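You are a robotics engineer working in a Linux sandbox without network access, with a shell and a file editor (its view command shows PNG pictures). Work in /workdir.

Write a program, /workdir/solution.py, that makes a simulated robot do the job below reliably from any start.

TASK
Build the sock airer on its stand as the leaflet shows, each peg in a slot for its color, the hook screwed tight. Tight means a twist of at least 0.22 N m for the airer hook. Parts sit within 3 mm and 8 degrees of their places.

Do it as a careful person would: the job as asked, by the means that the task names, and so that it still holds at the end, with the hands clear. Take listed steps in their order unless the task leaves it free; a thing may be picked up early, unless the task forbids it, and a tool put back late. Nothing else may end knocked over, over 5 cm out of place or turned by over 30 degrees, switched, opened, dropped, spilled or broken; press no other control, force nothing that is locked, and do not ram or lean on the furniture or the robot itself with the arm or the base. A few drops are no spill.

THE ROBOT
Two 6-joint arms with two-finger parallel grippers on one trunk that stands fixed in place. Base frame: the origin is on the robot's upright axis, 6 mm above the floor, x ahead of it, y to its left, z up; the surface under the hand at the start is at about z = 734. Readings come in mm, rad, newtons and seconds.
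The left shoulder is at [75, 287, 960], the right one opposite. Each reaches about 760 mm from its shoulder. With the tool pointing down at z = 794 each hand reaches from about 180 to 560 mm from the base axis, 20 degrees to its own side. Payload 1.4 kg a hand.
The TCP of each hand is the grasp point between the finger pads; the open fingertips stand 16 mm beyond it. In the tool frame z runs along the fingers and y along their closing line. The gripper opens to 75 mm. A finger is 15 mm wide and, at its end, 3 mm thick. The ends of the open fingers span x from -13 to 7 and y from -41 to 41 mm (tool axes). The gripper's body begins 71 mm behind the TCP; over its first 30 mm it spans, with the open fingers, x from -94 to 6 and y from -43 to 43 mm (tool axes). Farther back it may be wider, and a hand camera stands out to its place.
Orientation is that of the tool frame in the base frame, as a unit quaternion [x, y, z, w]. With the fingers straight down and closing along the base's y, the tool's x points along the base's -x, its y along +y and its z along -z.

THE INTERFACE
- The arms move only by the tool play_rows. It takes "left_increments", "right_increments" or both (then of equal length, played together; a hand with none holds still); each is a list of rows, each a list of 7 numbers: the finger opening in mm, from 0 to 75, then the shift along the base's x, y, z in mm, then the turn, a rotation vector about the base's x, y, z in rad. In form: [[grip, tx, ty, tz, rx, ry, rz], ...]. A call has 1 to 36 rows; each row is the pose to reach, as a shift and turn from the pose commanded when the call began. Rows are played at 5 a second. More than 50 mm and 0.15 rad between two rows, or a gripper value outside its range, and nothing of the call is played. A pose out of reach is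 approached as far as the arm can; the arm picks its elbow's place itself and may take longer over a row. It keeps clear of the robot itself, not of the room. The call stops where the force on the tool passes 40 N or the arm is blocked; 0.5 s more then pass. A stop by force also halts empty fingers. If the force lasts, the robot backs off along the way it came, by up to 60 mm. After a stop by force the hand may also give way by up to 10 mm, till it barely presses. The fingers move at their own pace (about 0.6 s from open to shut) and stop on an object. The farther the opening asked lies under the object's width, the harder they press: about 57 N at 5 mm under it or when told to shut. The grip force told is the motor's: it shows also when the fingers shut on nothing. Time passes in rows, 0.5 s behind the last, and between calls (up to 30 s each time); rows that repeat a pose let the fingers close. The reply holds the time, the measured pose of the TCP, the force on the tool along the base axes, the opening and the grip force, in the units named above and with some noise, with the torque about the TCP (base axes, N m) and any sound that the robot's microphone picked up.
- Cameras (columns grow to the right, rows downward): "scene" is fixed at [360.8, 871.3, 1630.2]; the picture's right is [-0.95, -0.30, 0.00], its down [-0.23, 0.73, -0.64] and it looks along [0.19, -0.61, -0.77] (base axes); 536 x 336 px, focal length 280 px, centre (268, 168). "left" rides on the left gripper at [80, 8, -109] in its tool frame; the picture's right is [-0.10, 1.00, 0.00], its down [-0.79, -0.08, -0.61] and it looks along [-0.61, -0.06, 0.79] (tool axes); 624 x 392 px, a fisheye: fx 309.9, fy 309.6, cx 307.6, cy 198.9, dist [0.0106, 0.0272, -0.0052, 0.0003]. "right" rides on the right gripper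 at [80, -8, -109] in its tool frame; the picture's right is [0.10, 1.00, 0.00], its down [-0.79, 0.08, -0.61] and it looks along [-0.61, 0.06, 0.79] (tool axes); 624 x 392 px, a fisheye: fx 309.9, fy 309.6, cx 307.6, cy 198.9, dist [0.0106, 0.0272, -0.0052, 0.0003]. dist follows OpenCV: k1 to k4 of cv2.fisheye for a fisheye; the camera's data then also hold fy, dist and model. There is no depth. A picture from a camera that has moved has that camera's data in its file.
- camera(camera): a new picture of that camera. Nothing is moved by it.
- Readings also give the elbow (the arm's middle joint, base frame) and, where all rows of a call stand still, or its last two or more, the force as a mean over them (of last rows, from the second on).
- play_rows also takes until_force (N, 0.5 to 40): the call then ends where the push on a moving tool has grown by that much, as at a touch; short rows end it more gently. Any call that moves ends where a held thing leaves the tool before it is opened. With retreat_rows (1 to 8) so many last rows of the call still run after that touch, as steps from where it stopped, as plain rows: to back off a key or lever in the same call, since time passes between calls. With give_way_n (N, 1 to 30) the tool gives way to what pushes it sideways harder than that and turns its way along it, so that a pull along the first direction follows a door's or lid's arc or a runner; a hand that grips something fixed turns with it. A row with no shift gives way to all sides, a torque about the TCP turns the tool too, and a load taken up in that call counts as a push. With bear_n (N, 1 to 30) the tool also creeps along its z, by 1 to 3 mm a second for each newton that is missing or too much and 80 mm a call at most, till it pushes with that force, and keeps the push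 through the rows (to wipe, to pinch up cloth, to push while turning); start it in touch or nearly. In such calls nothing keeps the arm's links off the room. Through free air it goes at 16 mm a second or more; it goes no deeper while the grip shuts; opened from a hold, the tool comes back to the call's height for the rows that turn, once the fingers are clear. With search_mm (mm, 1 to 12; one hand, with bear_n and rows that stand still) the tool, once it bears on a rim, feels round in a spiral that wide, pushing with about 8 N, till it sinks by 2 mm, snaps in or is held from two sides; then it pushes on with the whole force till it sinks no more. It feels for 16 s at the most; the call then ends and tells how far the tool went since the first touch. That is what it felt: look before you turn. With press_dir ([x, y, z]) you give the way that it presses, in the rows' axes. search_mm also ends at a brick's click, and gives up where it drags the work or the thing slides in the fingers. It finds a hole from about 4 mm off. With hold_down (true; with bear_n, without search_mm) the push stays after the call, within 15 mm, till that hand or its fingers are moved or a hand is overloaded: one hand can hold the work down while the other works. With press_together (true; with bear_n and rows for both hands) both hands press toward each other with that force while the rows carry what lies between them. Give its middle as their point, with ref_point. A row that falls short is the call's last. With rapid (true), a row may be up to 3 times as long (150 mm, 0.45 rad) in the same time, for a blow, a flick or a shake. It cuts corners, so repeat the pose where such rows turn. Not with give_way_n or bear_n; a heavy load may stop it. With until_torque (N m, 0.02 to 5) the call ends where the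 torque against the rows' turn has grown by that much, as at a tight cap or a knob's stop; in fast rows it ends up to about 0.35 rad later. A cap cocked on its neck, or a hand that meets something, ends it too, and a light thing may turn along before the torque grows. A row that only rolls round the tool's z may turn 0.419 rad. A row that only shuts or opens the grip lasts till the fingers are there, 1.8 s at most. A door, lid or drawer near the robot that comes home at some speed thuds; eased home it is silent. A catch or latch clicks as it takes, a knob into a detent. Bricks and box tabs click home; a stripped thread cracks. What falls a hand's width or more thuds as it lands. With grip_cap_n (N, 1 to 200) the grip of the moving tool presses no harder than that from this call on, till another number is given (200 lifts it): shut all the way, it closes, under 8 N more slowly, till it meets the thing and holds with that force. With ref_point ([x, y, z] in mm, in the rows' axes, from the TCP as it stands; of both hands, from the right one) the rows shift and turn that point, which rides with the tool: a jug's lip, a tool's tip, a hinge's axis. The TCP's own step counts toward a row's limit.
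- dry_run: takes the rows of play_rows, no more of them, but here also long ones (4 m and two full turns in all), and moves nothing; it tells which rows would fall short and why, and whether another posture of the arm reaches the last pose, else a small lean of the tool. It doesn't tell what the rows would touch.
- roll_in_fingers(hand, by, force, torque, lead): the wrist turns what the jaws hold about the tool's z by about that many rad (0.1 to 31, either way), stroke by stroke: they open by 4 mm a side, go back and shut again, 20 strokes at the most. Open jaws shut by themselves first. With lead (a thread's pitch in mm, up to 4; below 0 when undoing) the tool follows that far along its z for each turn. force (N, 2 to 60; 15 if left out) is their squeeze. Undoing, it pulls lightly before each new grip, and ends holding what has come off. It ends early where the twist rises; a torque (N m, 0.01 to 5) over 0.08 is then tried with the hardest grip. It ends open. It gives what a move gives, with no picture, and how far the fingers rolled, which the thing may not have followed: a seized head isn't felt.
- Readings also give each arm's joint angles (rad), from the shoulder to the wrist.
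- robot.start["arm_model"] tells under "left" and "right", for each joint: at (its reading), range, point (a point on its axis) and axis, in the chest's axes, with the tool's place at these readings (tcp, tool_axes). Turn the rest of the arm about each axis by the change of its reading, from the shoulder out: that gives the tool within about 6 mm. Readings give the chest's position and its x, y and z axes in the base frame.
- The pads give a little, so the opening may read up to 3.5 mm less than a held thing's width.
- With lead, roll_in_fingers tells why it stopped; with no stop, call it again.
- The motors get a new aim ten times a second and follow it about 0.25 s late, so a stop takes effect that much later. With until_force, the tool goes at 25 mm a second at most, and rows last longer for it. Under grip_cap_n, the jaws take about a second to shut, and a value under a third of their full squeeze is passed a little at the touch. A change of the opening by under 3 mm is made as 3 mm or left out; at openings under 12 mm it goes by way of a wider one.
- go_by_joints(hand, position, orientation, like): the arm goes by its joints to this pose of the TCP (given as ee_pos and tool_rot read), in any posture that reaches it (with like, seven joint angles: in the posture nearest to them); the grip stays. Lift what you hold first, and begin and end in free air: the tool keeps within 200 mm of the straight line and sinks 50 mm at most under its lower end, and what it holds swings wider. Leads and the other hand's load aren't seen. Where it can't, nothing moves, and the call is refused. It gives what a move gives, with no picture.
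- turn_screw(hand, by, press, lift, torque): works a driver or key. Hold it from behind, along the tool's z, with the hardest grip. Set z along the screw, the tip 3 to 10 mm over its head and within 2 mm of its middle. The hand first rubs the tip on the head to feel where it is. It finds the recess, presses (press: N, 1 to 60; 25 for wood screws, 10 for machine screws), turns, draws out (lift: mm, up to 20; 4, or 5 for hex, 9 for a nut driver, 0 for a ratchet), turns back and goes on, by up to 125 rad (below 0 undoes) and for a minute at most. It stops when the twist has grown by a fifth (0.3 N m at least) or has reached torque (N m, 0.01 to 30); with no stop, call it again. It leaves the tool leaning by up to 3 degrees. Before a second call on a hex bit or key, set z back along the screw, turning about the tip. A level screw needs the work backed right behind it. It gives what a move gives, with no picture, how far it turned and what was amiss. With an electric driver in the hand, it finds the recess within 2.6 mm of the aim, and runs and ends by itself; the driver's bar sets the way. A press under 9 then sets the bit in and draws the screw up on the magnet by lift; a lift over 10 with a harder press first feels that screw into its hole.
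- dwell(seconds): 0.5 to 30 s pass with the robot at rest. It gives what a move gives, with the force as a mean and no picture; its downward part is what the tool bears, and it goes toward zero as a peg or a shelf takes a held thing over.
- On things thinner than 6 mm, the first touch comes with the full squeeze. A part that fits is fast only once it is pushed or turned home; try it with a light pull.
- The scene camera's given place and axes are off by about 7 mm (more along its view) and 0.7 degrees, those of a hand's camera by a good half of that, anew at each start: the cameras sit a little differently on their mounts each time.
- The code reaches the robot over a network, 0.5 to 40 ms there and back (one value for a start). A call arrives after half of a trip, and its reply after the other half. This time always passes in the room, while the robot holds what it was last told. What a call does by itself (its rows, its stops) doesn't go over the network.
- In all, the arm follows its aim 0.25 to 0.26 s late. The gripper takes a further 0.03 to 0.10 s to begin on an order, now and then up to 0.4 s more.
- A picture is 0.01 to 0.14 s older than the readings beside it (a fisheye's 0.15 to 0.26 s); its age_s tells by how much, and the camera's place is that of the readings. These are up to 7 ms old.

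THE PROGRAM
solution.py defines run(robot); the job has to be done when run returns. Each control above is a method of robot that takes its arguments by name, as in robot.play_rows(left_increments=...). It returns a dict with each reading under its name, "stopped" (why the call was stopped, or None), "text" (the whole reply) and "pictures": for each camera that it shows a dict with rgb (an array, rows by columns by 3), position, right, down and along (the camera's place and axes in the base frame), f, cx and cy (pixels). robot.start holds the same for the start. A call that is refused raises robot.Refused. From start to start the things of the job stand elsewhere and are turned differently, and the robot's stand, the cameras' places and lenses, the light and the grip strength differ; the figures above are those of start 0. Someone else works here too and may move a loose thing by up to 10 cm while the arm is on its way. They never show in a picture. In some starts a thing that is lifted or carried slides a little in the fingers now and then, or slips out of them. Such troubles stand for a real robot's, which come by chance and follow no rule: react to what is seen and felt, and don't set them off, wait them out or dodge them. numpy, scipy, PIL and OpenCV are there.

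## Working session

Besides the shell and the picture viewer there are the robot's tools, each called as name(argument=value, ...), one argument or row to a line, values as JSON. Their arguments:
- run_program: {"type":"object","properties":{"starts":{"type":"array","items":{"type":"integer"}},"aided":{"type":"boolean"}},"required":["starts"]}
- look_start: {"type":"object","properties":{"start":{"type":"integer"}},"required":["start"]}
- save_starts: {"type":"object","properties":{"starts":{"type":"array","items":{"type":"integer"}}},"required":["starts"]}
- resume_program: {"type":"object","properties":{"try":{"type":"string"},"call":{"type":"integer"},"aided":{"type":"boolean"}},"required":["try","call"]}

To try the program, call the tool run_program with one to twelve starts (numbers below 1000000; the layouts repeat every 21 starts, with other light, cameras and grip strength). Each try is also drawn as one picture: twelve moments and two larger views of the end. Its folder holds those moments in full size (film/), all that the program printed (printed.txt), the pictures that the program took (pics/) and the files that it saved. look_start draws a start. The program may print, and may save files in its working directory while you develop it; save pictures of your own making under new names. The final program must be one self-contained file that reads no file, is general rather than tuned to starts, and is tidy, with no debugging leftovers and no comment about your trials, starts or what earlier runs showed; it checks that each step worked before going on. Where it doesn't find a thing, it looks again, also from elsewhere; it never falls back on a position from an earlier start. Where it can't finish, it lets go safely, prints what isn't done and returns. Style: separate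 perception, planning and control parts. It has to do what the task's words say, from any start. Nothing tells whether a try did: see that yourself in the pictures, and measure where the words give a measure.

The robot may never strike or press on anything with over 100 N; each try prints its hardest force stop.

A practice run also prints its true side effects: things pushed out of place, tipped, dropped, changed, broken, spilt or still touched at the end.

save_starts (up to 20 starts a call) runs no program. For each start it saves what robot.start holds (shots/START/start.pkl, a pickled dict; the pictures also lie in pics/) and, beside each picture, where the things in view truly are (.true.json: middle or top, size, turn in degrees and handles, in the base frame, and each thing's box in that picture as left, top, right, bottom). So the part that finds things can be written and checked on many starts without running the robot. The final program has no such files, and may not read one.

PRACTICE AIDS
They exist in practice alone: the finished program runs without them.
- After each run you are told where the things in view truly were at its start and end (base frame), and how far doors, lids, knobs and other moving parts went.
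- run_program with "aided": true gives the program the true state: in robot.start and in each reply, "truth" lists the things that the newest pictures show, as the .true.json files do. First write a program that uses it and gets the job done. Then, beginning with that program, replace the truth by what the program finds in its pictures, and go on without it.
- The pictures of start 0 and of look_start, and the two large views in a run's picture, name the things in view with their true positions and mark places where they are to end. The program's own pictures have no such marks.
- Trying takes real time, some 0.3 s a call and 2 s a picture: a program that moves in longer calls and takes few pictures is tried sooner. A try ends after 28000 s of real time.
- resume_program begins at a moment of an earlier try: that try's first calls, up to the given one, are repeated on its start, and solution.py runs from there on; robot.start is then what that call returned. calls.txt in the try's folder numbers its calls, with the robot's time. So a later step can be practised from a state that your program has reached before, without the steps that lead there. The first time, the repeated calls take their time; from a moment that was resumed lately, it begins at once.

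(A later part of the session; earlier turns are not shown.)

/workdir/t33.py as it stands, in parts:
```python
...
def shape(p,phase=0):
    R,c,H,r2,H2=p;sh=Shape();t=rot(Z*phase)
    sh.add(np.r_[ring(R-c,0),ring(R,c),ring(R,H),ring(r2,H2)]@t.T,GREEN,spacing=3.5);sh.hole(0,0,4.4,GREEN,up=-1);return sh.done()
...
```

run_program(
  starts=[1000,1001,1002,1003,1004,1005],
)

```text
start 1000: the program ran to its end; ended at 3762 s after 2090 calls; force stops 0; side effects: airer yellow on the floor; picture: runs/055_start1000/film.png
truly, at the start (base frame, mm): airer spine middle [567.0, 216.0, 753.0], turned 14.0 degrees; cross bar middle [539.0, 317.0, 736.0], turned -8.0 degrees; cross bar middle [568.0, 385.0, 736.0], turned -2.0 degrees; cross bar middle [514.0, 457.0, 736.0], turned -170.0 degrees; cover strip middle [429.0, 39.0, 735.0], turned 65.0 degrees; red hanging peg middle [547.0, -322.0, 771.0], turned -92.0 degrees; red hanging peg middle [454.0, -267.0, 771.0], turned -92.0 degrees; yellow hanging peg middle [409.0, -214.0, 771.0], turned -92.0 degrees; yellow hanging peg middle [404.0, -316.0, 771.0], turned -92.0 degrees; yellow hanging peg middle [450.0, -369.0, 771.0], turned -92.0 degrees; yellow hanging peg middle [503.0, -218.0, 771.0], turned -92.0 degrees; yellow hanging peg middle [499.0, -320.0, 771.0], turned -92.0 degrees; yellow hanging peg middle [544.0, -373.0, 771.0], turned -92.0 degrees; blue hanging peg middle [407.0, -265.0, 771.0], turned -92.0 degrees; blue hanging peg middle [402.0, -367.0, 771.0], turned -92.0 degrees; blue hanging peg middle [456.0, -216.0, 771.0], turned -92.0 degrees
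truly, at the end (base frame, mm): airer spine middle [570.0, 27.0, 824.0], turned 87.0 degrees; cross bar middle [565.0, -67.0, 821.0], turned -3.0 degrees; cross bar middle [575.0, 122.0, 821.0], turned -4.0 degrees; cross bar middle [569.0, 27.0, 821.0], turned 176.0 degrees; cover strip middle [570.0, 28.0, 831.0], turned 87.0 degrees; red hanging peg middle [577.0, 168.0, 794.0], turned 88.0 degrees; red hanging peg middle [562.0, -112.0, 794.0], turned -91.0 degrees; yellow hanging peg middle [296.0, -210.0, -3.0], turned 117.0 degrees; yellow hanging peg middle [631.0, 118.0, 805.0], turned -4.0 degrees; yellow hanging peg middle [518.0, 127.0, 805.0], turned -4.0 degrees; yellow hanging peg middle [512.0, 31.0, 805.0], turned 176.0 degrees; yellow hanging peg middle [508.0, -64.0, 805.0], turned -3.0 degrees; yellow hanging peg middle [626.0, 24.0, 805.0], turned -4.0 degrees; blue hanging peg middle [678.0, 19.0, 805.0], turned -4.0 degrees; blue hanging peg middle [684.0, 115.0, 805.0], turned 177.0 degrees; blue hanging peg middle [467.0, 130.0, 805.0], turned 179.0 degrees
Done: looking round
Done: clearing the site
Done: the spine on the stand
Done: the cross bars
Done: the cover strip
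Trying again: stopped in row 1 (left hand): the held thing left the tool; the commanded pose is now the measured one
Trying again: stopped in row 1 (left hand): the held thing left the tool; the commanded pose is now the measured one
Trying again: stopped in row 1 (left hand): the held thing left the tool; the commanded pose is now the measured one
Done: the hook screwed tight
Leaving a slot for later: no hand gets the peg to its place
Trying again: the peg slipped out of the fingers
Leaving a slot for later: the peg is not to be found
Trying again: the peg slipped out of the fingers
Trying again: stopped in row 23 (left hand): the held thing left the tool; the commanded pose is now the measured one
Trying again: stopped in row 17 (left hand): the held thing left the tool; the commanded pose is now the measured one
Trying again: stopped in row 1 (left hand): the held thing left the tool; the commanded pose is now the measured one
Trying again: stopped in row 1 (left hand): the held thing left the tool; the commanded pose is now the measured one
Trying again: stopped in row 1 (left hand): the held thing left the tool; the commanded pose is now the measured one
Done: the yellow pegs
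Done: the blue pegs
Done: the red pegs
Leaving a slot for later: the peg is not to be found
Leaving a slot for later: the peg is not to be found
Not done, as 1 of the slots lack their peg: every peg seen in its slot, the cross bars set square

start 1001: the program ran to its end; ended at 3379 s after 1848 calls; force stops 0; side effects: none; picture: runs/055_start1001/film.png
truly, at the start (base frame, mm): airer spine middle [572.0, 232.0, 768.0], turned -165.0 degrees; cross bar middle [573.0, 351.0, 750.0], turned -8.0 degrees; cross bar middle [554.0, 486.0, 750.0], turned -1.0 degrees; cross bar middle [660.0, 583.0, 750.0], turned 170.0 degrees; cover strip middle [522.0, -463.0, 749.0], turned -11.0 degrees; red hanging peg middle [569.0, -269.0, 788.0], turned -90.0 degrees; red hanging peg middle [466.0, -213.0, 788.0], turned -90.0 degrees; yellow hanging peg middle [415.0, -157.0, 788.0], turned -90.0 degrees; yellow hanging peg middle [415.0, -268.0, 788.0], turned -90.0 degrees; yellow hanging peg middle [466.0, -324.0, 788.0], turned -90.0 degrees; yellow hanging peg middle [518.0, -158.0, 788.0], turned -90.0 degrees; yellow hanging peg middle [517.0, -268.0, 788.0], turned -90.0 degrees; yellow hanging peg middle [568.0, -324.0, 788.0], turned -90.0 degrees; blue hanging peg middle [415.0, -213.0, 788.0], turned -90.0 degrees; blue hanging peg middle [415.0, -324.0, 788.0], turned -90.0 degrees; blue hanging peg middle [466.0, -158.0, 788.0], turned -90.0 degrees
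truly, at the end (base frame, mm): airer spine middle [572.0, 84.0, 845.0], turned -90.0 degrees; cross bar middle [573.0, -18.0, 841.0], turned 0.0 degrees; cross bar middle [572.0, 84.0, 841.0], turned 0.0 degrees; cross bar middle [571.0, 187.0, 841.0], turned -179.0 degrees; cover strip middle [572.0, 84.0, 852.0], turned 90.0 degrees; red hanging peg middle [574.0, -67.0, 811.0], turned -90.0 degrees; red hanging peg middle [572.0, 237.0, 812.0], turned 92.0 degrees; yellow hanging peg middle [633.0, 188.0, 824.0], turned 1.0 degrees; yellow hanging peg middle [633.0, 84.0, 823.0], turned 0.0 degrees; yellow hanging peg middle [634.0, -17.0, 824.0], turned -179.0 degrees; yellow hanging peg middle [511.0, 84.0, 824.0], turned -178.0 degrees; yellow hanging peg middle [510.0, 186.0, 824.0], turned 1.0 degrees; yellow hanging peg middle [511.0, -18.0, 824.0], turned 1.0 degrees; blue hanging peg middle [690.0, 84.0, 823.0], turned 0.0 degrees; blue hanging peg middle [454.0, 84.0, 824.0], turned 0.0 degrees; blue hanging peg middle [689.0, 189.0, 823.0], turned 1.0 degrees
Done: looking round
Done: clearing the site
Done: the spine on the stand
Done: the cross bars
Done: the cover strip
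Trying again: the knob is not between the fingers
Done: the hook screwed tight
Trying again: the peg slipped out of the fingers
Done: the yellow pegs
Trying again: the peg is not where it was
Done: the blue pegs
Done: the red pegs
Done: every peg seen in its slot
Done: the cross bars set square

start 1002: the program ran to its end; ended at 2060 s after 1107 calls; force stops 0; side effects: none; picture: runs/055_start1002/film.png
truly, at the start (base frame, mm): airer spine middle [578.0, -7.0, 767.0], turned 106.0 degrees; cross bar middle [389.0, 77.0, 751.0], turned -101.0 degrees; cross bar middle [446.0, 391.0, 751.0], turned -16.0 degrees; cross bar middle [492.0, 490.0, 751.0], turned 178.0 degrees; cover strip middle [546.0, -287.0, 750.0], turned 78.0 degrees; red hanging peg middle [440.0, -307.0, 786.0], turned -93.0 degrees; red hanging peg middle [349.0, -251.0, 786.0], turned -93.0 degrees; yellow hanging peg middle [305.0, -198.0, 786.0], turned -93.0 degrees; yellow hanging peg middle [300.0, -299.0, 786.0], turned -93.0 degrees; yellow hanging peg middle [344.0, -352.0, 786.0], turned -93.0 degrees; yellow hanging peg middle [399.0, -203.0, 786.0], turned -93.0 degrees; yellow hanging peg middle [393.0, -304.0, 786.0], turned -93.0 degrees; yellow hanging peg middle [437.0, -357.0, 786.0], turned -93.0 degrees; blue hanging peg middle [303.0, -248.0, 786.0], turned -93.0 degrees; blue hanging peg middle [297.0, -349.0, 786.0], turned -93.0 degrees; blue hanging peg middle [352.0, -200.0, 786.0], turned -93.0 degrees
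truly, at the end (base frame, mm): airer spine middle [469.0, 42.0, 838.0], turned 87.0 degrees; cross bar middle [474.0, 136.0, 834.0], turned -3.0 degrees; cross bar middle [469.0, 43.0, 834.0], turned -3.0 degrees; cross bar middle [465.0, -51.0, 834.0], turned 178.0 degrees; cover strip middle [469.0, 42.0, 845.0], turned 87.0 degrees; red hanging peg middle [462.0, -96.0, 807.0], turned -93.0 degrees; red hanging peg middle [476.0, 181.0, 807.0], turned -91.0 degrees; yellow hanging peg middle [526.0, 39.0, 819.0], turned -3.0 degrees; yellow hanging peg middle [531.0, 133.0, 819.0], turned -3.0 degrees; yellow hanging peg middle [408.0, -49.0, 819.0], turned 178.0 degrees; yellow hanging peg middle [418.0, 139.0, 819.0], turned -3.0 degrees; yellow hanging peg middle [413.0, 46.0, 819.0], turned 178.0 degrees; yellow hanging peg middle [521.0, -54.0, 819.0], turned -2.0 degrees; blue hanging peg middle [577.0, 36.0, 819.0], turned -3.0 degrees; blue hanging peg middle [573.0, -55.0, 818.0], turned -2.0 degrees; blue hanging peg middle [582.0, 130.0, 819.0], turned -3.0 degrees
Done: looking round
Done: clearing the site
Done: the spine on the stand
Done: the cross bars
Trying again: the cover strip is not where it was
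Done: the cover strip
Done: the hook screwed tight
Done: the yellow pegs
Done: the blue pegs
Done: the red pegs
Done: every peg seen in its slot
Done: the cross bars set square

start 1003: the program ran to its end; ended at 1438 s after 655 calls; force stops 0; side effects: none; picture: runs/055_start1003/film.png
truly, at the start (base frame, mm): airer spine middle [576.0, 228.0, 768.0], turned 175.0 degrees; cross bar middle [632.0, 325.0, 751.0], turned -6.0 degrees; cross bar middle [596.0, 403.0, 751.0], turned -2.0 degrees; cross bar middle [624.0, 557.0, 751.0], turned -17.0 degrees; cover strip middle [643.0, -210.0, 751.0], turned -99.0 degrees; red hanging peg middle [546.0, -296.0, 787.0], turned -95.0 degrees; red hanging peg middle [455.0, -236.0, 787.0], turned -95.0 degrees; yellow hanging peg middle [412.0, -180.0, 787.0], turned -95.0 degrees; yellow hanging peg middle [402.0, -283.0, 787.0], turned -95.0 degrees; yellow hanging peg middle [445.0, -339.0, 787.0], turned -95.0 degrees; yellow hanging peg middle [507.0, -188.0, 787.0], turned -95.0 degrees; yellow hanging peg middle [498.0, -292.0, 787.0], turned -95.0 degrees; yellow hanging peg middle [541.0, -348.0, 787.0], turned -95.0 degrees; blue hanging peg middle [407.0, -231.0, 787.0], turned -95.0 degrees; blue hanging peg middle [397.0, -335.0, 787.0], turned -95.0 degrees; blue hanging peg middle [459.0, -184.0, 787.0], turned -95.0 degrees
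truly, at the end (base frame, mm): airer spine middle [586.0, 52.0, 840.0], turned -95.0 degrees; cross bar middle [594.0, 148.0, 837.0], turned -5.0 degrees; cross bar middle [586.0, 52.0, 837.0], turned -3.0 degrees; cross bar middle [578.0, -44.0, 837.0], turned -6.0 degrees; cover strip middle [585.0, 51.0, 848.0], turned -95.0 degrees; red hanging peg middle [546.0, -296.0, 787.0], turned -95.0 degrees; red hanging peg middle [455.0, -236.0, 787.0], turned -95.0 degrees; yellow hanging peg middle [412.0, -180.0, 787.0], turned -95.0 degrees; yellow hanging peg middle [402.0, -283.0, 787.0], turned -95.0 degrees; yellow hanging peg middle [445.0, -339.0, 787.0], turned -95.0 degrees; yellow hanging peg middle [507.0, -188.0, 787.0], turned -95.0 degrees; yellow hanging peg middle [498.0, -292.0, 787.0], turned -95.0 degrees; yellow hanging peg middle [541.0, -348.0, 787.0], turned -95.0 degrees; blue hanging peg middle [407.0, -231.0, 787.0], turned -95.0 degrees; blue hanging peg middle [397.0, -335.0, 787.0], turned -95.0 degrees; blue hanging peg middle [459.0, -184.0, 787.0], turned -95.0 degrees
Done: looking round
Trying again: the hook is not where it was
Trying again: the hook is not where it was
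Trying again: the hook is not where it was
Trying again: the hook is not where it was
Trying again: the hook is not where it was
Trying again: the hook is not where it was
Trying again: the hook is not where it was
Trying again: the hook is not where it was
Trying again: the hook is not where it was
Trying again: the hook is not where it was
Trying again: the hook is not where it was
Trying again: the hook is not where it was
Done: clearing the site
Done: the spine on the stand
Done: the cross bars
Done: the cover strip
Not done, as no hand gets at the hook: the hook screwed tight, the yellow pegs, the blue pegs, the red pegs, every peg seen in its slot, the cross bars set square

start 1004: the program ran to its end; ended at 1869 s after 1071 calls; force stops 0; side effects: none; picture: runs/055_start1004/film.png
truly, at the start (base frame, mm): airer spine middle [578.0, 288.0, 762.0], turned -82.0 degrees; cross bar middle [370.0, 443.0, 744.0], turned -1.0 degrees; cross bar middle [473.0, 574.0, 744.0], turned -155.0 degrees; cross bar middle [486.0, 693.0, 744.0], turned -8.0 degrees; cover strip middle [601.0, -23.0, 743.0], turned 140.0 degrees; red hanging peg middle [468.0, -92.0, 781.0], turned -86.0 degrees; red hanging peg middle [366.0, -47.0, 781.0], turned -86.0 degrees; yellow hanging peg middle [312.0, 3.0, 781.0], turned -86.0 degrees; yellow hanging peg middle [320.0, -104.0, 781.0], turned -86.0 degrees; yellow hanging peg middle [374.0, -153.0, 781.0], turned -86.0 degrees; yellow hanging peg middle [411.0, 10.0, 781.0], turned -86.0 degrees; yellow hanging peg middle [419.0, -96.0, 781.0], turned -86.0 degrees; yellow hanging peg middle [472.0, -145.0, 781.0], turned -86.0 degrees; blue hanging peg middle [316.0, -50.0, 781.0], turned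 -86.0 degrees; blue hanging peg middle [325.0, -157.0, 781.0], turned -86.0 degrees; blue hanging peg middle [361.0, 7.0, 781.0], turned -86.0 degrees
truly, at the end (base frame, mm): airer spine middle [447.0, 259.0, 836.0], turned -86.0 degrees; cross bar middle [446.0, 260.0, 832.0], turned 3.0 degrees; cross bar middle [454.0, 161.0, 832.0], turned -177.0 degrees; cross bar middle [440.0, 358.0, 832.0], turned 5.0 degrees; cover strip middle [447.0, 259.0, 843.0], turned 94.0 degrees; red hanging peg middle [437.0, 405.0, 804.0], turned -85.0 degrees; red hanging peg middle [457.0, 114.0, 804.0], turned -86.0 degrees; yellow hanging peg middle [499.0, 363.0, 816.0], turned 4.0 degrees; yellow hanging peg middle [387.0, 257.0, 815.0], turned 3.0 degrees; yellow hanging peg middle [513.0, 164.0, 816.0], turned 3.0 degrees; yellow hanging peg middle [505.0, 263.0, 816.0], turned 3.0 degrees; yellow hanging peg middle [381.0, 353.0, 816.0], turned 4.0 degrees; yellow hanging peg middle [395.0, 158.0, 816.0], turned 3.0 degrees; blue hanging peg middle [559.0, 266.0, 816.0], turned 4.0 degrees; blue hanging peg middle [553.0, 367.0, 816.0], turned 4.0 degrees; blue hanging peg middle [332.0, 253.0, 816.0], turned 3.0 degrees
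Done: looking round
Done: clearing the site
Done: the spine on the stand
Done: the cross bars
Done: the cover strip
Done: the hook screwed tight
Done: the yellow pegs
Done: the blue pegs
Done: the red pegs
Done: every peg seen in its slot
Done: the cross bars set square

start 1005: the program ran to its end; ended at 1341 s after 707 calls; force stops 0; side effects: airer hook is still touched; picture: runs/055_start1005/film.png
truly, at the start (base frame, mm): airer spine middle [475.0, 361.0, 768.0], turned -1.0 degrees; cross bar middle [475.0, 407.0, 750.0], turned -2.0 degrees; cross bar middle [509.0, 489.0, 750.0], turned -15.0 degrees; cross bar middle [496.0, 239.0, 750.0], turned 23.0 degrees; cover strip middle [591.0, 26.0, 749.0], turned -88.0 degrees; red hanging peg middle [467.0, -242.0, 788.0], turned -92.0 degrees; red hanging peg middle [367.0, -184.0, 788.0], turned -92.0 degrees; yellow hanging peg middle [319.0, -127.0, 788.0], turned -92.0 degrees; yellow hanging peg middle [315.0, -237.0, 788.0], turned -92.0 degrees; yellow hanging peg middle [363.0, -293.0, 788.0], turned -92.0 degrees; yellow hanging peg middle [420.0, -131.0, 788.0], turned -92.0 degrees; yellow hanging peg middle [416.0, -240.0, 788.0], turned -92.0 degrees; yellow hanging peg middle [465.0, -297.0, 788.0], turned -92.0 degrees; blue hanging peg middle [317.0, -182.0, 788.0], turned -92.0 degrees; blue hanging peg middle [313.0, -291.0, 788.0], turned -92.0 degrees; blue hanging peg middle [369.0, -129.0, 788.0], turned -92.0 degrees
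truly, at the end (base frame, mm): airer spine middle [402.0, 578.0, 768.0], turned 91.0 degrees; cross bar middle [403.0, 477.0, 764.0], turned -180.0 degrees; cross bar middle [401.0, 578.0, 764.0], turned -179.0 degrees; cross bar middle [401.0, 679.0, 764.0], turned -180.0 degrees; cover strip middle [402.0, 578.0, 775.0], turned 91.0 degrees; red hanging peg middle [467.0, -242.0, 788.0], turned -92.0 degrees; yellow hanging peg middle [315.0, -237.0, 788.0], turned -92.0 degrees; yellow hanging peg middle [363.0, -293.0, 788.0], turned -92.0 degrees; yellow hanging peg middle [416.0, -240.0, 788.0], turned -92.0 degrees; yellow hanging peg middle [465.0, -297.0, 788.0], turned -92.0 degrees; blue hanging peg middle [317.0, -182.0, 788.0], turned -92.0 degrees; blue hanging peg middle [313.0, -291.0, 788.0], turned -92.0 degrees; blue hanging peg middle [365.0, -239.0, 788.0], turned -92.0 degrees; blue hanging peg middle [414.0, -295.0, 788.0], turned -92.0 degrees; airer hook middle [402.0, 579.0, 818.0], turned 71.0 degrees
Done: looking round
Done: clearing the site
Done: the spine on the stand
Done: the cross bars
Done: the cover strip
Trying again: the hook did not stay where it was put
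Trying again: the left arm fell short
Trying again: the hook is not where it was
Trying again: the place for the hook is not in sight
Trying again: the place for the hook is not in sight
Trying again: the place for the hook is not in sight
Trying again: the place for the hook is not in sight
Trying again: the place for the hook is not in sight
Trying again: the place for the hook is not in sight
Trying again: the place for the hook is not in sight
Trying again: the place for the hook is not in sight
Trying again: the place for the hook is not in sight
Not done, as the place for the hook is not in sight: the hook screwed tight, the yellow pegs, the blue pegs, the red pegs, every peg seen in its slot, the cross bars set square
Trying again: the hook does not go into its place
Trying again: the hook does not go into its place
Trying again: the hook does not go into its place
Trying again: the hook slipped out of the fingers
The hands are not clear, as the hook slipped out of the fingers
```

```bash
cd /workdir && ls runs/055_start1005 && ls runs/055_start1005/pics | head -8 && ls runs/055_start1005/pics | wc -l && head -20 runs/055_start1005/calls.txt | cut -c1-250 && cat harness.py | head -120
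```

```text
calls.txt
film
film.png
pics
printed.txt
solution.py
000_left.json
000_left.png
000_right.json
000_right.png
000_scene.json
000_scene.png
001_right.json
001_right.png
380
1 0.0 s camera
2 0.1 s camera
3 4.6 s play_rows
4 7.3 s play_rows
5 7.4 s camera
6 8.6 s play_rows
7 8.6 s camera
8 12.5 s play_rows
9 12.5 s camera
10 15.6 s play_rows
11 15.6 s camera
12 19.1 s play_rows
13 19.1 s camera
14 21.7 s play_rows
15 21.8 s camera
16 28.0 s play_rows
17 35.5 s play_rows
18 35.5 s camera
19 39.2 s play_rows
20 39.2 s camera
"""development only"""
import sys,os,time,pickle,io,types,glob
os.environ['OMP_NUM_THREADS']='1';os.environ['OPENBLAS_NUM_THREADS']='1'
import numpy as np,cv2
np.set_printoptions(precision=1,suppress=True,linewidth=200)
A=types.ModuleType('airer');sys.modules['airer']=A
for f in sorted(glob.glob('/workdir/src/*.py')): exec(compile(open(f).read(),f,'exec'),A.__dict__)
SH={'BAR':A.BAR,'SPINE':A.SPINE,'COVER':A.COVER,'STAND':A.STAND,'RACK':A.RACK,'HOOK':A.HOOK,**{'P%d'%k:v for k,v in A.PEGS.items()}}
class Rob:
    def __init__(s,robot,calls=0): s.truth=None;s.r=robot;s.start=robot.start;s.Refused=robot.Refused;s.calls=calls;s.last=robot.start
    def __getattr__(s,n):
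        def f(**k):
            s.calls+=1
            if s.calls>3000: raise SystemExit('too many calls')
            r=getattr(s.r,n)(**k)
            if n!='camera': s.last=r
            if n=='camera': s.pic=r['pictures'][k['camera']];s.truth=r.get('truth')
            extra=[l for l in r['text'].split('\n') if not l.startswith(('time_s','left_','right_','chest')) and l.strip() and 'joints allow' not in l and not l.startswith('stops so far')]
            if n!='camera' and (r.get('stopped') or extra): log('  call',s.calls,n,r.get('stopped'),' | '.join(extra)[:300])
            return r
        return f
LOG=open('log.txt','a') if os.getcwd()!='/workdir' else sys.stdout
def log(*a): print(*a,file=LOG,flush=True)
def dump(obj,path,light=False):
    class P(pickle.Pickler):
        def persistent_id(s,o):
            if isinstance(o,A.Shape): return [k for k,v in SH.items() if v is o][0]
            if isinstance(o,Rob): return 'robot'
            if light and isinstance(o,A.TopView): return 'none'
    P(open(path,'wb')).dump(obj)
def load(path,robot=None):
    class U(pickle.Unpickler):
        def persistent_load(s,k): return robot if k=='robot' else SH.get(k)
    return U(open(path,'rb')).load()
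def overlay(W,view,rgb,zoom=2):
    im=cv2.resize(rgb[...,::-1],None,fx=zoom,fy=zoom,interpolation=cv2.INTER_CUBIC);c=W.camera(view);sol={b:W.solid(b) for b in W.bodies}
    for b in W.bodies:
        e=view.picture.predict_edges(c,sol[b],sol.values());s=view.support.get(b)
        col=(0,0,255) if s is None or not s.good else (255,0,255) if isinstance(b.parent,A.Arm) else (0,160,0)
        for p in e.pixel: cv2.circle(im,tuple((((p+0.5)*zoom-0.5)*8).astype(int)),9,col,-1,cv2.LINE_AA,3)
    return im
NAMES={'spine':'airer spine','cross bar':'cross bar','cover strip':'cover strip','peg':'peg','hook':'hook','stand':'stand'}
def versus(W,truth):
    if isinstance(truth,dict): truth=truth.get('things',[])
    out=[];pegs=[]
    for b in W.bodies:
        c=A.apply(W.pose_of(b),W.scale*(b.shape.low+b.shape.high)/2)
        T=[t for t in truth if NAMES.get(b.name,'?') in t['name'] and 'centre' in t]
        if not T: continue
        t=min(T,key=lambda t:A.norm(c-t['centre']));d=c-t['centre']
        if A.norm(d)>25: continue
        if b.name=='peg' and b.parent is not None and getattr(b.parent,'name','')=='rack': pegs.append(d);continue
        out.append('%s%s%s'%(b.name[:5],'*' if isinstance(b.parent,A.Arm) else '',d))
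    return ' '.join(out)+(' rackpegs%s'%np.mean(pegs,0) if pegs else '')
def install(job,rob):
    os.makedirs('dbg',exist_ok=True);look=A.Scout.look;observe=A.Scout.observe;state={}
    def look2(J,h):
        v=look(J,h);W=J.world
        if J.top is not None: dump((W,v.arm,v.posture,dict(rob.pic,truth=rob.truth)),'dbg/%04d.pkl'%rob.calls)
        state['before']={b:A.inv(W.camera(v))@W.pose_of(b) for b in W.bodies}
        return v
    def observe2(J,h,*bodies,**k):
        r=observe(J,h,*bodies,**k);W=J.world;v=h.view;before=state['before']
        cv2.imwrite('dbg/%04d.jpg'%rob.calls,overlay(W,v,rob.pic['rgb']),[1,88])
        log('  look',rob.calls,v.arm.side[0],'' if r else 'BAD','%.2f'%A.Support.pooled(v.support.values()).share,' '.join('%s%s:%d/%.2f/%d/%.2f d%.1f'%(b.name[:5],'*' if isinstance(b.parent,A.Arm) else '',s.count,s.share,s.cross_count,s.cross_share,A.norm(A.difference(A.inv(W.camera(v))@W.pose_of(b),before[b])[:3])) for b,s in v.support.items() if b in W.bodies and (b in bodies or isinstance(b.parent,A.Arm) or (not s.good and s.count>25 and b.name!='peg'))))
        if rob.truth: log('    truth',versus(W,rob.truth))
        return r
    A.Scout.look=look2;A.Scout.observe=observe2
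A.note=log
def checkpoint(job,rob,name):
    dump((job,rob.calls),'ck_%s.pkl'%name);log('checkpoint',name,'call',rob.calls,'cpu %.0f'%time.process_time())
def begin(robot,cls,ck=None):
    rob=Rob(robot)
    if ck: job,rob.calls=load(ck,rob)
    else: job=cls(rob)
    install(job,rob);return job,rob
```

View /workdir/runs/055_start1005/film.png

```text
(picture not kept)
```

```bash
cd /workdir && awk '$2>560 && $2<800' runs/055_start1005/calls.txt | awk '{printf "%s:%s%s ", $1, $2, ($4=="camera"?"C":($4=="play_rows"?"":"J"))}'; echo; ls runs/055_start1005/pics | grep png | sed -n '95,150p' | tr '\n' ' '; cat runs/055_start1005/pics/001_right.json | head -c 900; cat jm.py
```

```text
372:561.6 373:563.0 374:563.0C 375:568.0 376:568.1C 377:573.4 378:580.2 379:580.2C 380:586.4 381:586.5C 382:594.5 383:595.8 384:603.6 385:604.3 386:604.4C 387:610.6 388:610.6C 389:620.0 390:620.0C 391:621.4 392:621.4C 393:622.5 394:623.3 395:624.8 396:636.2 397:644.0 398:646.1 399:646.9 400:648.2 401:655.2 402:655.2C 403:656.4 404:657.1 405:658.7 406:670.9 407:678.6 408:680.6 409:681.3 410:683.5 411:690.3 412:690.3C 413:692.0 414:702.2 415:709.9 416:711.5 417:712.2 418:714.0 419:721.0 420:721.0C 421:723.3 422:733.5 423:741.2 424:743.6 425:744.4 426:746.2 427:753.0 428:753.0C 429:754.1 430:756.0 431:767.8 432:775.5 433:777.2 434:778.0 435:779.8 436:786.8 437:786.9C 438:788.0 439:790.3 
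355_left.png 366_left.png 369_left.png 371_left.png 376_left.png 383_left.png 386_left.png 388_left.png 413_left.png 415_left.png 419_right.png 421_right.png 426_left.png 428_left.png 431_left.png 433_left.png 444_left.png 455_left.png 463_left.png 472_left.png 482_left.png 492_left.png 502_left.png 512_left.png 523_left.png 541_left.png 546_right.png 548_right.png 550_right.png 553_left.png 555_left.png 557_left.png 560_left.png 563_left.png 566_right.png 568_right.png 570_right.png 573_left.png 575_left.png 577_left.png 580_left.png 582_left.png 584_left.png 586_left.png 589_right.png 591_right.png 593_right.png 595_right.png 599_left.png 601_left.png 604_left.png 610_left.png 612_left.png 614_left.png 617_left.png 619_left.png {"position": [161.6, -486.4, 1129.5], "right": [-0.0958, 0.9952, -0.0221], "down": [0.7853, 0.0892, 0.6127], "along": [0.6118, 0.0412, -0.79], "f": 309.9, "cx": 307.6, "cy": 198.9, "fy": 309.6, "dist": [0.0106, 0.0272, -0.0052, 0.0003], "model": "fisheye", "age_s": 0.224}# jm.py cols width RUN_startK:n ...   -> v/m.png
import sys,cv2,numpy as np
cols=int(sys.argv[1]);w=int(sys.argv[2]);ims=[];run=None
for a in sys.argv[3:]:
    if ':' in a: run,a=a.split(':')
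    im=cv2.imread(f'runs/{run}/dbg/{int(a):04d}.jpg');im=cv2.resize(im,(w,w*im.shape[0]//im.shape[1]),interpolation=cv2.INTER_AREA)
    cv2.putText(im,f'{run[4:]}:{a}',(5,18),0,0.6,(0,255,255),2);ims.append(im)
while len(ims)%cols: ims.append(ims[0]*0)
cv2.imwrite('v/m.png',np.vstack([np.hstack(ims[i:i+cols]) for i in range(0,len(ims),cols)]))
```

```bash
cd /workdir && cat > pm.py <<'EOF'
# pm.py cols width RUN_startK from to [step]  (camera calls in range) -> v/m.png
import sys,cv2,numpy as np,glob,os
cols,w,run,a,b=int(sys.argv[1]),int(sys.argv[2]),sys.argv[3],int(sys.argv[4]),int(sys.argv[5]);step=int(sys.argv[6]) if len(sys.argv)>6 else 1
calls=[(int(l.split()[0]),l.split()[1]) for l in open(f'runs/{run}/calls.txt') if 'camera' in l]
pics=sorted([p for p in glob.glob(f'runs/{run}/pics/*.png') if not os.path.basename(p).startswith('000_')],key=lambda p:int(os.path.basename(p).split('_')[0]))
print(len(calls),len(pics))
ims=[]
for (c,t),p in [x for x in zip(calls,pics) if a<=x[0][0]<=b][::step]:
    im=cv2.imread(p);im=cv2.resize(im,(w,w*im.shape[0]//im.shape[1]),interpolation=cv2.INTER_AREA if w<624 else cv2.INTER_CUBIC)
    cv2.putText(im,f'{c} {t}s {os.path.basename(p)[:-4]}',(5,15),0,0.5,(0,0,255),2);ims.append(im)
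while len(ims)%cols: ims.append(ims[0]*0)
cv2.imwrite('v/m.png',np.vstack([np.hstack(ims[i:i+cols]) for i in range(0,len(ims),cols)]))
EOF
awk '$2>780 && $2<1060' runs/055_start1005/calls.txt | awk '{if($4=="camera") printf "%s:%s ", $1, $2}'; python3 pm.py 4 400 055_start1005 428 545
```

```text
437:786.9 446:819.6 456:852.0 465:884.8 475:918.8 493:952.8 497:967.4 499:970.5 501:978.2 504:989.2 506:993.5 508:1001.0 511:1009.7 513:1014.7 516:1029.3 518:1032.9 520:1043.6 523:1057.1 187 187
```

View /workdir/v/m.png

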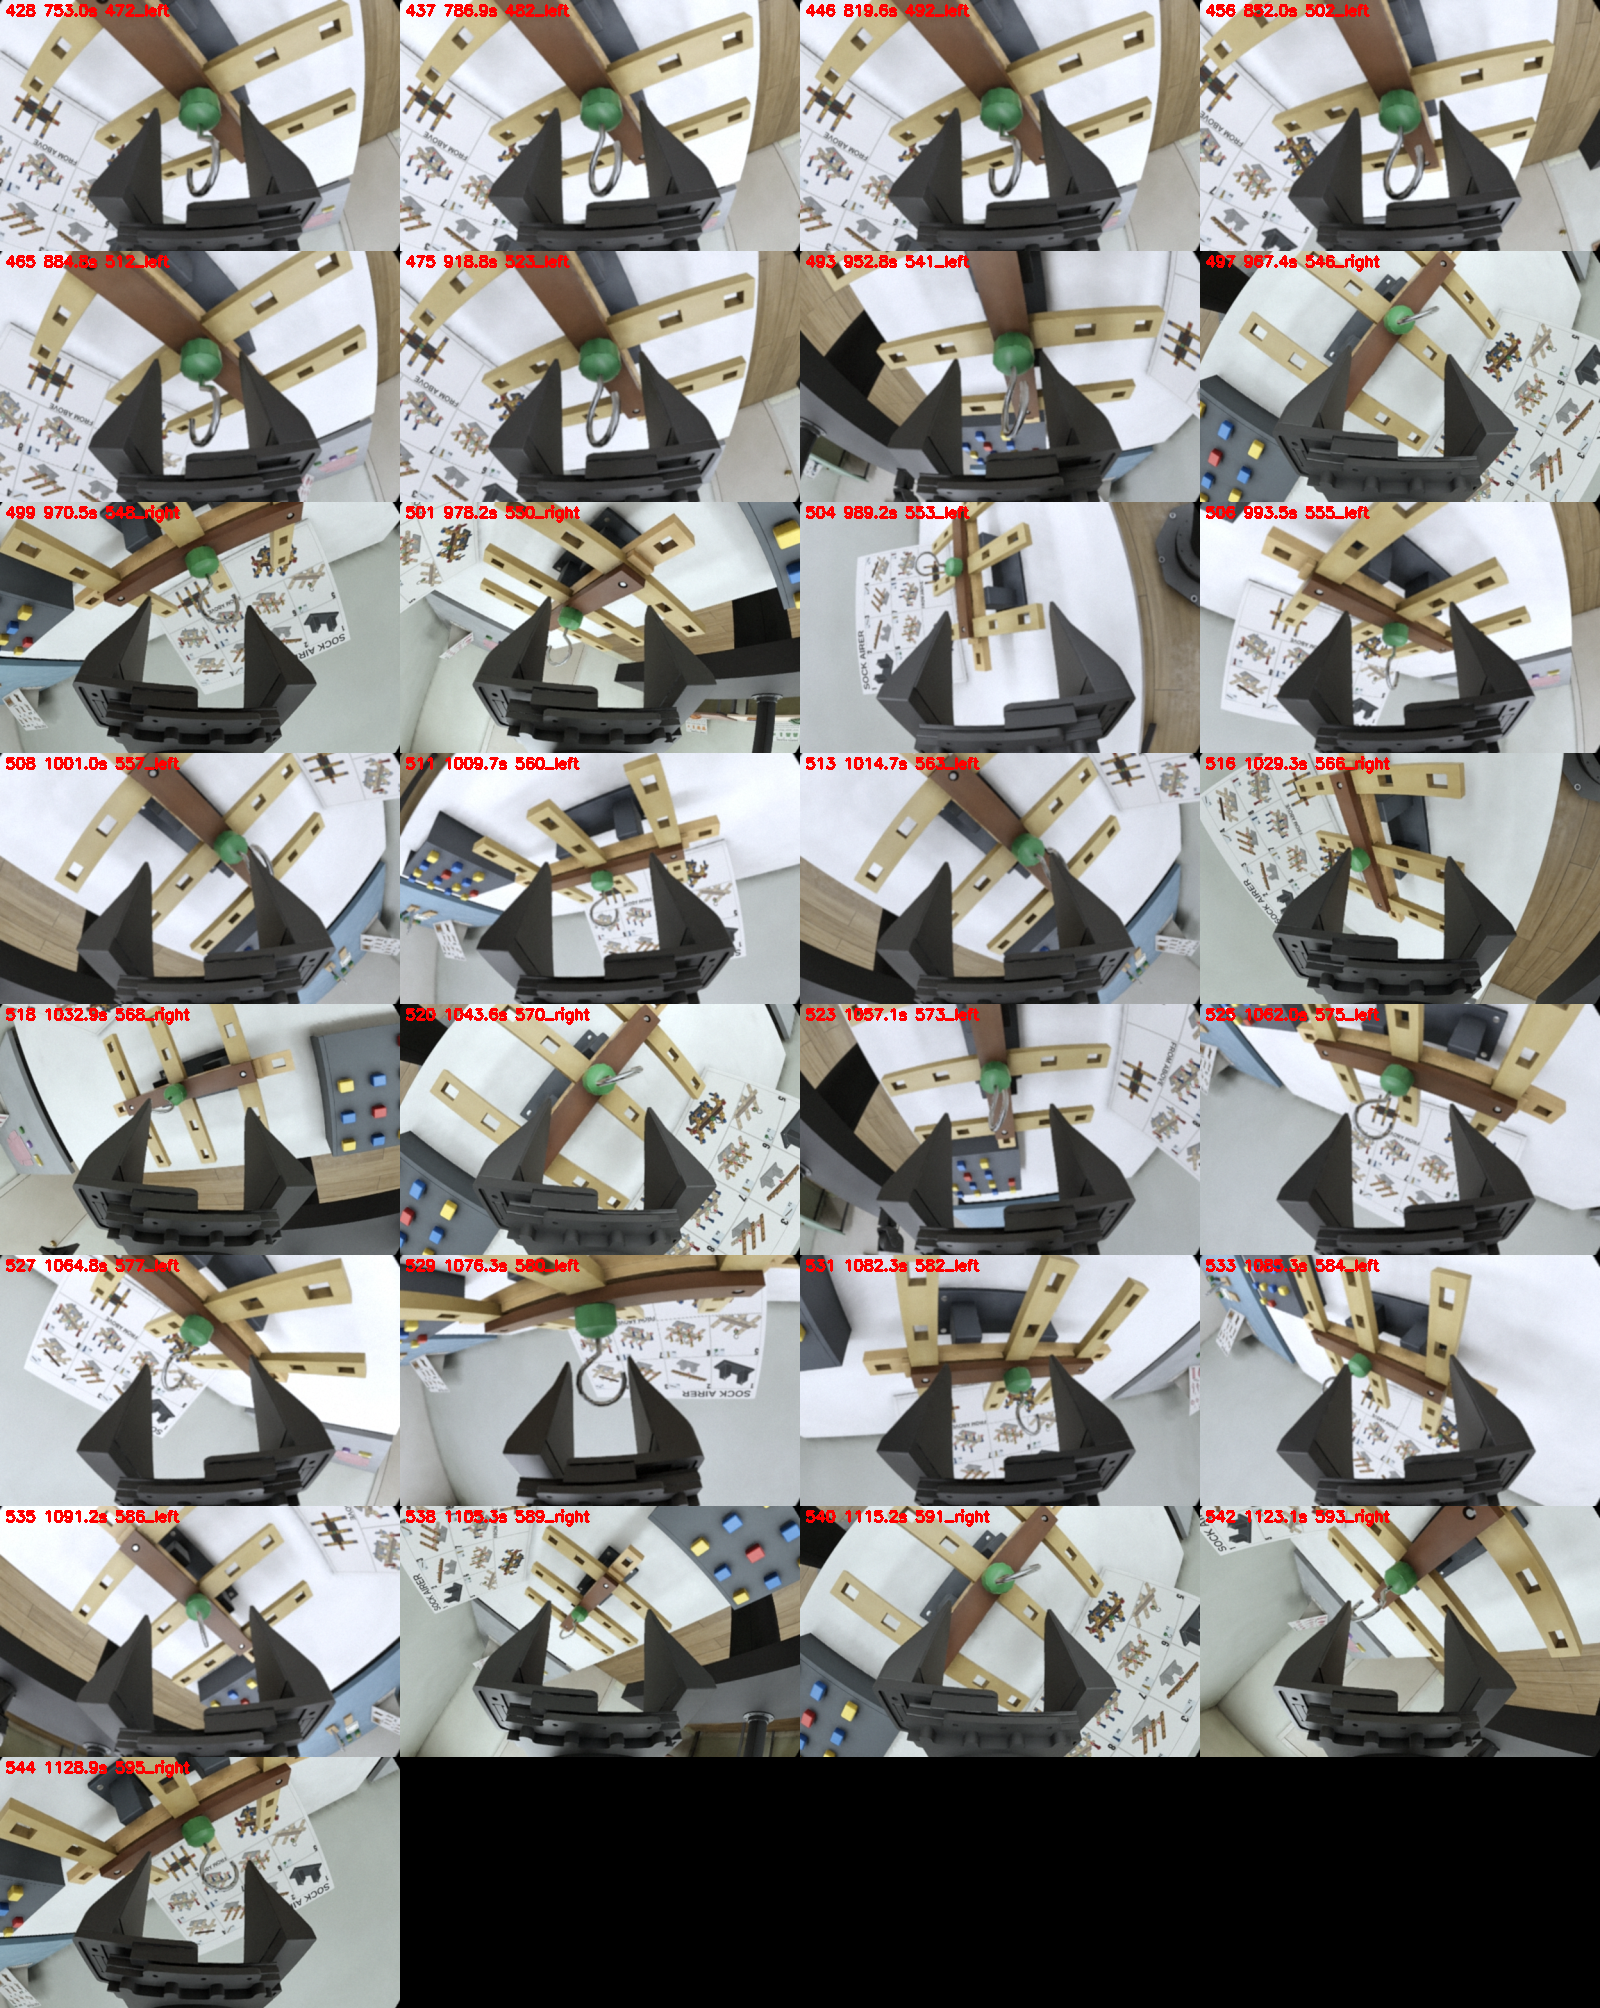

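View /workdir/runs/055_start1003/film.png

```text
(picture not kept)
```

```bash
cd /workdir && cat src/d_pictures.py && sed -n '/^class Support/,/^class World/p' src/e_world.py
```

```text
# =============================================================================
# Perception 1: pictures, and the edges in them that a model of the scene predicts.
# =============================================================================

# Colours of top faces against a white table, by material.
COLOURS = np.array([(1.0, 1.0, 1.0), (0.98, 0.84, 0.52), (0.56, 0.37, 0.24), (0.40, 0.41, 0.47), (0.7, 0.7, 0.7),
                    (1.0, 0.88, 0.33), (0.26, 0.45, 0.80), (0.76, 0.22, 0.18), (0.36, 0.68, 0.43)])
GAMMA = 1.7
SIDE_SHADE = 0.68
LIGHTNESS_WEIGHT = 0.55


def features(rgb):
    """Log lightness, yellowness and redness."""
    r, g, b = np.moveaxis(np.maximum(rgb, 0) + 0.05, -1, 0)
    return np.stack([LIGHTNESS_WEIGHT * np.log((r + g + b) / 3), np.log((r + g) / (2 * b)), np.log(r / g)], -1)


class Lens:
    def __init__(self, data):
        self.f = np.array([data['f'], data.get('fy', data['f'])])
        self.centre = np.array([data['cx'], data['cy']])
        self.k = np.array(data['dist'])
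        self.size = np.array(data['rgb'].shape[1::-1])

    def bend(self, t):
        k, t2 = self.k, t * t
        return (t * (1 + t2 * (k[0] + t2 * (k[1] + t2 * (k[2] + t2 * k[3])))),
                1 + t2 * (3 * k[0] + t2 * (5 * k[1] + t2 * (7 * k[2] + 9 * t2 * k[3]))))

    def project(self, p):
        r = np.hypot(p[..., 0], p[..., 1]) + 1e-9
        return self.centre + self.f * p[..., :2] * (self.bend(np.arctan2(r, p[..., 2]))[0] / r)[..., None]

    def jacobian(self, p):
        """Pixels per mm along the camera's axes: (n, 2, 3)."""
        return np.stack([self.project(p + 0.05 * e) - self.project(p - 0.05 * e) for e in np.eye(3)], -1) * 10

    def rays(self, uv):
        xy = (np.asarray(uv, float) - self.centre) / self.f
        r = np.linalg.norm(xy, axis=-1) + 1e-9
        t = r.copy()
        for _ in range(5):
            value, slope = self.bend(t)
            t = t - (value - r) / slope
        return np.concatenate([xy * (np.sin(t) / r)[..., None], np.cos(t)[..., None]], -1)


def cast(solids, origin, rays):
    """First hits of rays on (shape, pose, scale) solids: distance, material, how far the face looks up."""
    depth = np.full(len(rays), np.inf)
    material = np.full(len(rays), TABLE)
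    up = np.ones(len(rays))
    for shape, t, scale in solids:
        o = (origin - t[:3, 3]) @ t[:3, :3] / scale
        d = rays @ t[:3, :3] / scale + 1e-12
        a, b = (shape.low - o) / d, (shape.high - o) / d
        near = np.flatnonzero(np.maximum(np.minimum(a, b).max(1), 0) < np.maximum(a, b).min(1))
        if not len(near):
            continue
        normals = shape.planes[..., :3]
        rate = np.einsum('skc,nc->nsk', normals, d[near]) + 1e-12
        crossing = -(normals @ o + shape.planes[..., 3]) / rate
        entries = np.where(rate < 0, crossing, -np.inf)
        enter = entries.max(2)
        enter[(enter > np.where(rate > 0, crossing, np.inf).min(2)) | (enter < 0)] = np.inf
        rows, piece = np.arange(len(near)), enter.argmin(1)
        closer = enter[rows, piece] < depth[near]
        rows, piece, near = rows[closer], piece[closer], near[closer]
        depth[near], material[near] = enter[rows, piece], shape.material[piece]
        up[near] = np.abs(normals[piece, entries[rows, piece].argmax(1)] @ t[2, :3])
    return depth, material, up


@dataclass
class Edges:
    """Edge samples of one body in one picture. Point and tangent are in the body's frame."""
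    point: np.ndarray
    tangent: np.ndarray
    pixel: np.ndarray
    normal: np.ndarray
    rounding: np.ndarray
    contrast: np.ndarray

    def pick(self, keep):
        return Edges(*(values[keep] for values in vars(self).values()))


class Picture:
    def __init__(self, data, mount, gap):
        self.lens = Lens(data)
        rgb = data['rgb'].astype(np.float32)
        self.mask_gripper(mount, gap)
        some = rgb[::4, ::4][self.free[::4, ::4]]
        paleness = some.min(1)
        low, high = np.percentile(paleness, (65, 95))
        self.rgb = rgb / np.median(some[(paleness >= low) & (paleness <= high)], axis=0).astype(np.float32)
        self.light = self.rgb ** GAMMA
        self.features = features(cv2.GaussianBlur(self.rgb, (0, 0), 0.6)).astype(np.float32)

    def mask_gripper(self, mount, gap, margin=2):
        width, height = self.lens.size
        hidden = np.zeros((height, width), np.uint8)
        rail = self.lens.project(apply(inv(mount), np.linspace((8, -64, -59), (8, 64, -59), 12)))
        outlines = [self.lens.project(apply(inv(mount), finger_outline(side, gap))) for side in (-1, 1)]
        for outline in outlines + [np.r_[rail, [(rail[-1, 0], height), (rail[0, 0], height)]]]:
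            cv2.fillPoly(hidden, [outline.round().astype(np.int32)], 1)
        v, u = np.mgrid[:height, :width]
        in_lens = np.hypot(u - self.lens.centre[0], v - self.lens.centre[1]) < 1.12 * self.lens.f[0]
        self.free = in_lens & (cv2.dilate(hidden, np.ones((2 * margin + 1,) * 2, np.uint8)) == 0)

    def is_free(self, uv):
        inside = np.all((uv > 2) & (uv < self.lens.size - 3), axis=-1)
        u, v = np.moveaxis(np.where(inside[..., None], uv, 0).round().astype(int), -1, 0)
        return inside & self.free[v, u]

    @staticmethod
    def sample(image, uv):
        return cv2.remap(image, uv.astype(np.float32), None, cv2.INTER_LINEAR, borderMode=cv2.BORDER_REPLICATE)

    def predict_edges(self, camera, solid, solids):
        """The edges of a body that show from this camera pose, with the contrast to expect across them."""
        shape, t, scale = solid
        e = shape.edges
        to_camera = inv(camera) @ t
        p = apply(to_camera, e[:, :3] * scale)
        tangent, face_a, face_b = (e[:, k:k + 3] @ to_camera[:3, :3].T for k in (3, 6, 9))
        view = unit(p)
        front_a, front_b = -(face_a * view).sum(1), -(face_b * view).sum(1)
        is_hole, radius = e[:, 12] < 0, np.maximum(e[:, 12], 0)
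        crease = (front_a > 0) & (front_b > 0)
        keep = np.where(is_hole, front_a > 0.25, np.maximum(front_a, front_b) > 0.02) & ~(crease & (radius > 0))
        keep &= (view[:, 2] > 0.3) & (np.abs((tangent * view).sum(1)) < 0.97) & self.is_free(self.lens.project(p))
        index = np.flatnonzero(keep)
        p, tangent, face_a, face_b, view, is_hole, radius = (
            v[index] for v in (p, tangent, face_a, face_b, view, is_hole, radius))
        across = unit(np.cross(tangent, view))
        across *= np.where((across * (face_a + face_b)).sum(1) < 0, -1, 1)[:, None]
        jacobian = self.lens.jacobian(p)
        along = unit(np.einsum('nij,nj->ni', jacobian, tangent))
        normal = np.c_[-along[:, 1], along[:, 0]]
        gain = np.einsum('ni,nij,nj->n', normal, jacobian, across)
        normal *= np.sign(gain)[:, None]
        rounding = np.abs(gain) * radius * scale
        pixel = self.lens.project(p) + normal * rounding[:, None]

        distance = np.linalg.norm(p, axis=1)
        offsets = np.stack([-1.6 - 0.5 * rounding, 1.6 + 0.5 * rounding, 0 * rounding - 0.05], 1)
        rays = self.lens.rays(pixel[:, None] + offsets[..., None] * normal[:, None]).reshape(-1, 3)
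        depth, material, up = (v.reshape(-1, 3) for v in cast(solids, camera[:3, 3], rays @ camera[:3, :3].T))
        colour = COLOURS[material[:, :2]] * (SIDE_SHADE + (1 - SIDE_SHADE) * up[:, :2])[..., None]
        contrast = features(colour[:, 1]) - features(colour[:, 0])
        inward = np.sign(np.einsum('ni,nij,nj->n', normal, jacobian, face_b))
        contrast[is_hole] = np.outer(inward[is_hole], (-0.4, 0, 0))
        seen = (depth[:, 2] > distance - 2.5 - 3 * radius) & (depth[:, :2].min(1) > distance - 14)
        seen &= (material[:, :2] != STEEL).all(1) & (material[:, :2] == e[index, 13:14]).any(1)
        seen &= np.linalg.norm(contrast, axis=1) > 0.1
        return Edges(e[index, :3], e[index, 3:6], pixel, normal, rounding, contrast).pick(seen)

    def find_edges(self, edges, reach):
        """Moves each predicted edge onto the best step of the expected kind within `reach` pixels."""
        if not len(edges.point):
            return edges
        steps = np.arange(-2 * int(reach + 3.5), 2 * int(reach + 3.5) + 1) / 2
        uv = edges.pixel[:, None] + steps[:, None] * edges.normal[:, None]
        size = np.linalg.norm(edges.contrast, axis=1)
        profile = np.einsum('nkc,nc->nk', self.sample(self.features, uv), edges.contrast / size[:, None])
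        rise = np.zeros_like(profile)
        rise[:, 2:-2] = (profile[:, 4:] - profile[:, :-4]) / size[:, None]
        peak = (rise >= np.roll(rise, 1, 1)) & (rise > np.roll(rise, -1, 1)) & (rise > 0.22) & (np.abs(steps) <= reach)
        score = np.where(peak & self.is_free(uv), np.minimum(rise, 0.8) * np.exp(-0.7 * (steps / reach) ** 2), 0)
        best = score.argmax(1)
        found = score.max(1) > 0
        edges, offset = edges.pick(found), steps[best[found]]
        if not len(offset):
            return edges
        near = np.arange(-4, 5) / 2
        for _ in range(2):
            rgb = self.sample(self.light, edges.pixel[:, None] + (offset[:, None] + near)[..., None] * edges.normal[:, None])
            step = rgb[:, -2:].mean(1) - rgb[:, :2].mean(1)
            slope = np.maximum(np.einsum('nkc,nc->nk', np.diff(rgb, axis=1), step), 0) ** 2 + 1e-12
            offset = offset + slope @ (near[1:] - 0.25) / slope.sum(1)
        edges.pixel = edges.pixel + offset[:, None] * edges.normal
        return edges


class Support:
    """How many edges of a body should show in a picture, and what share of them does; also for its crosswise edges alone."""
    count: int = 0
    share: float = 0.0
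    cross_count: int = 0
    cross_share: float = 0.0

    @staticmethod
    def of(expected, found):
        cross, cross_found = (int((np.abs(edges.tangent[:, 0]) < 0.7).sum()) for edges in (expected, found))
        return Support(len(expected.point), len(found.point) / len(expected.point), cross, cross_found / max(cross, 1))

    @staticmethod
    def pooled(supports):
        count, cross = sum(s.count for s in supports), sum(s.cross_count for s in supports)
        return Support(count, sum(s.count * s.share for s in supports) / max(count, 1),
                       cross, sum(s.cross_count * s.cross_share for s in supports) / max(cross, 1))

    @property
    def good(self):
        return self.share > 0.55 and (self.cross_share > 0.45 or self.cross_count < 5)
```

```bash
cd /workdir && python3 pm.py 4 400 055_start1003 88 150
```

```text
172 172
```

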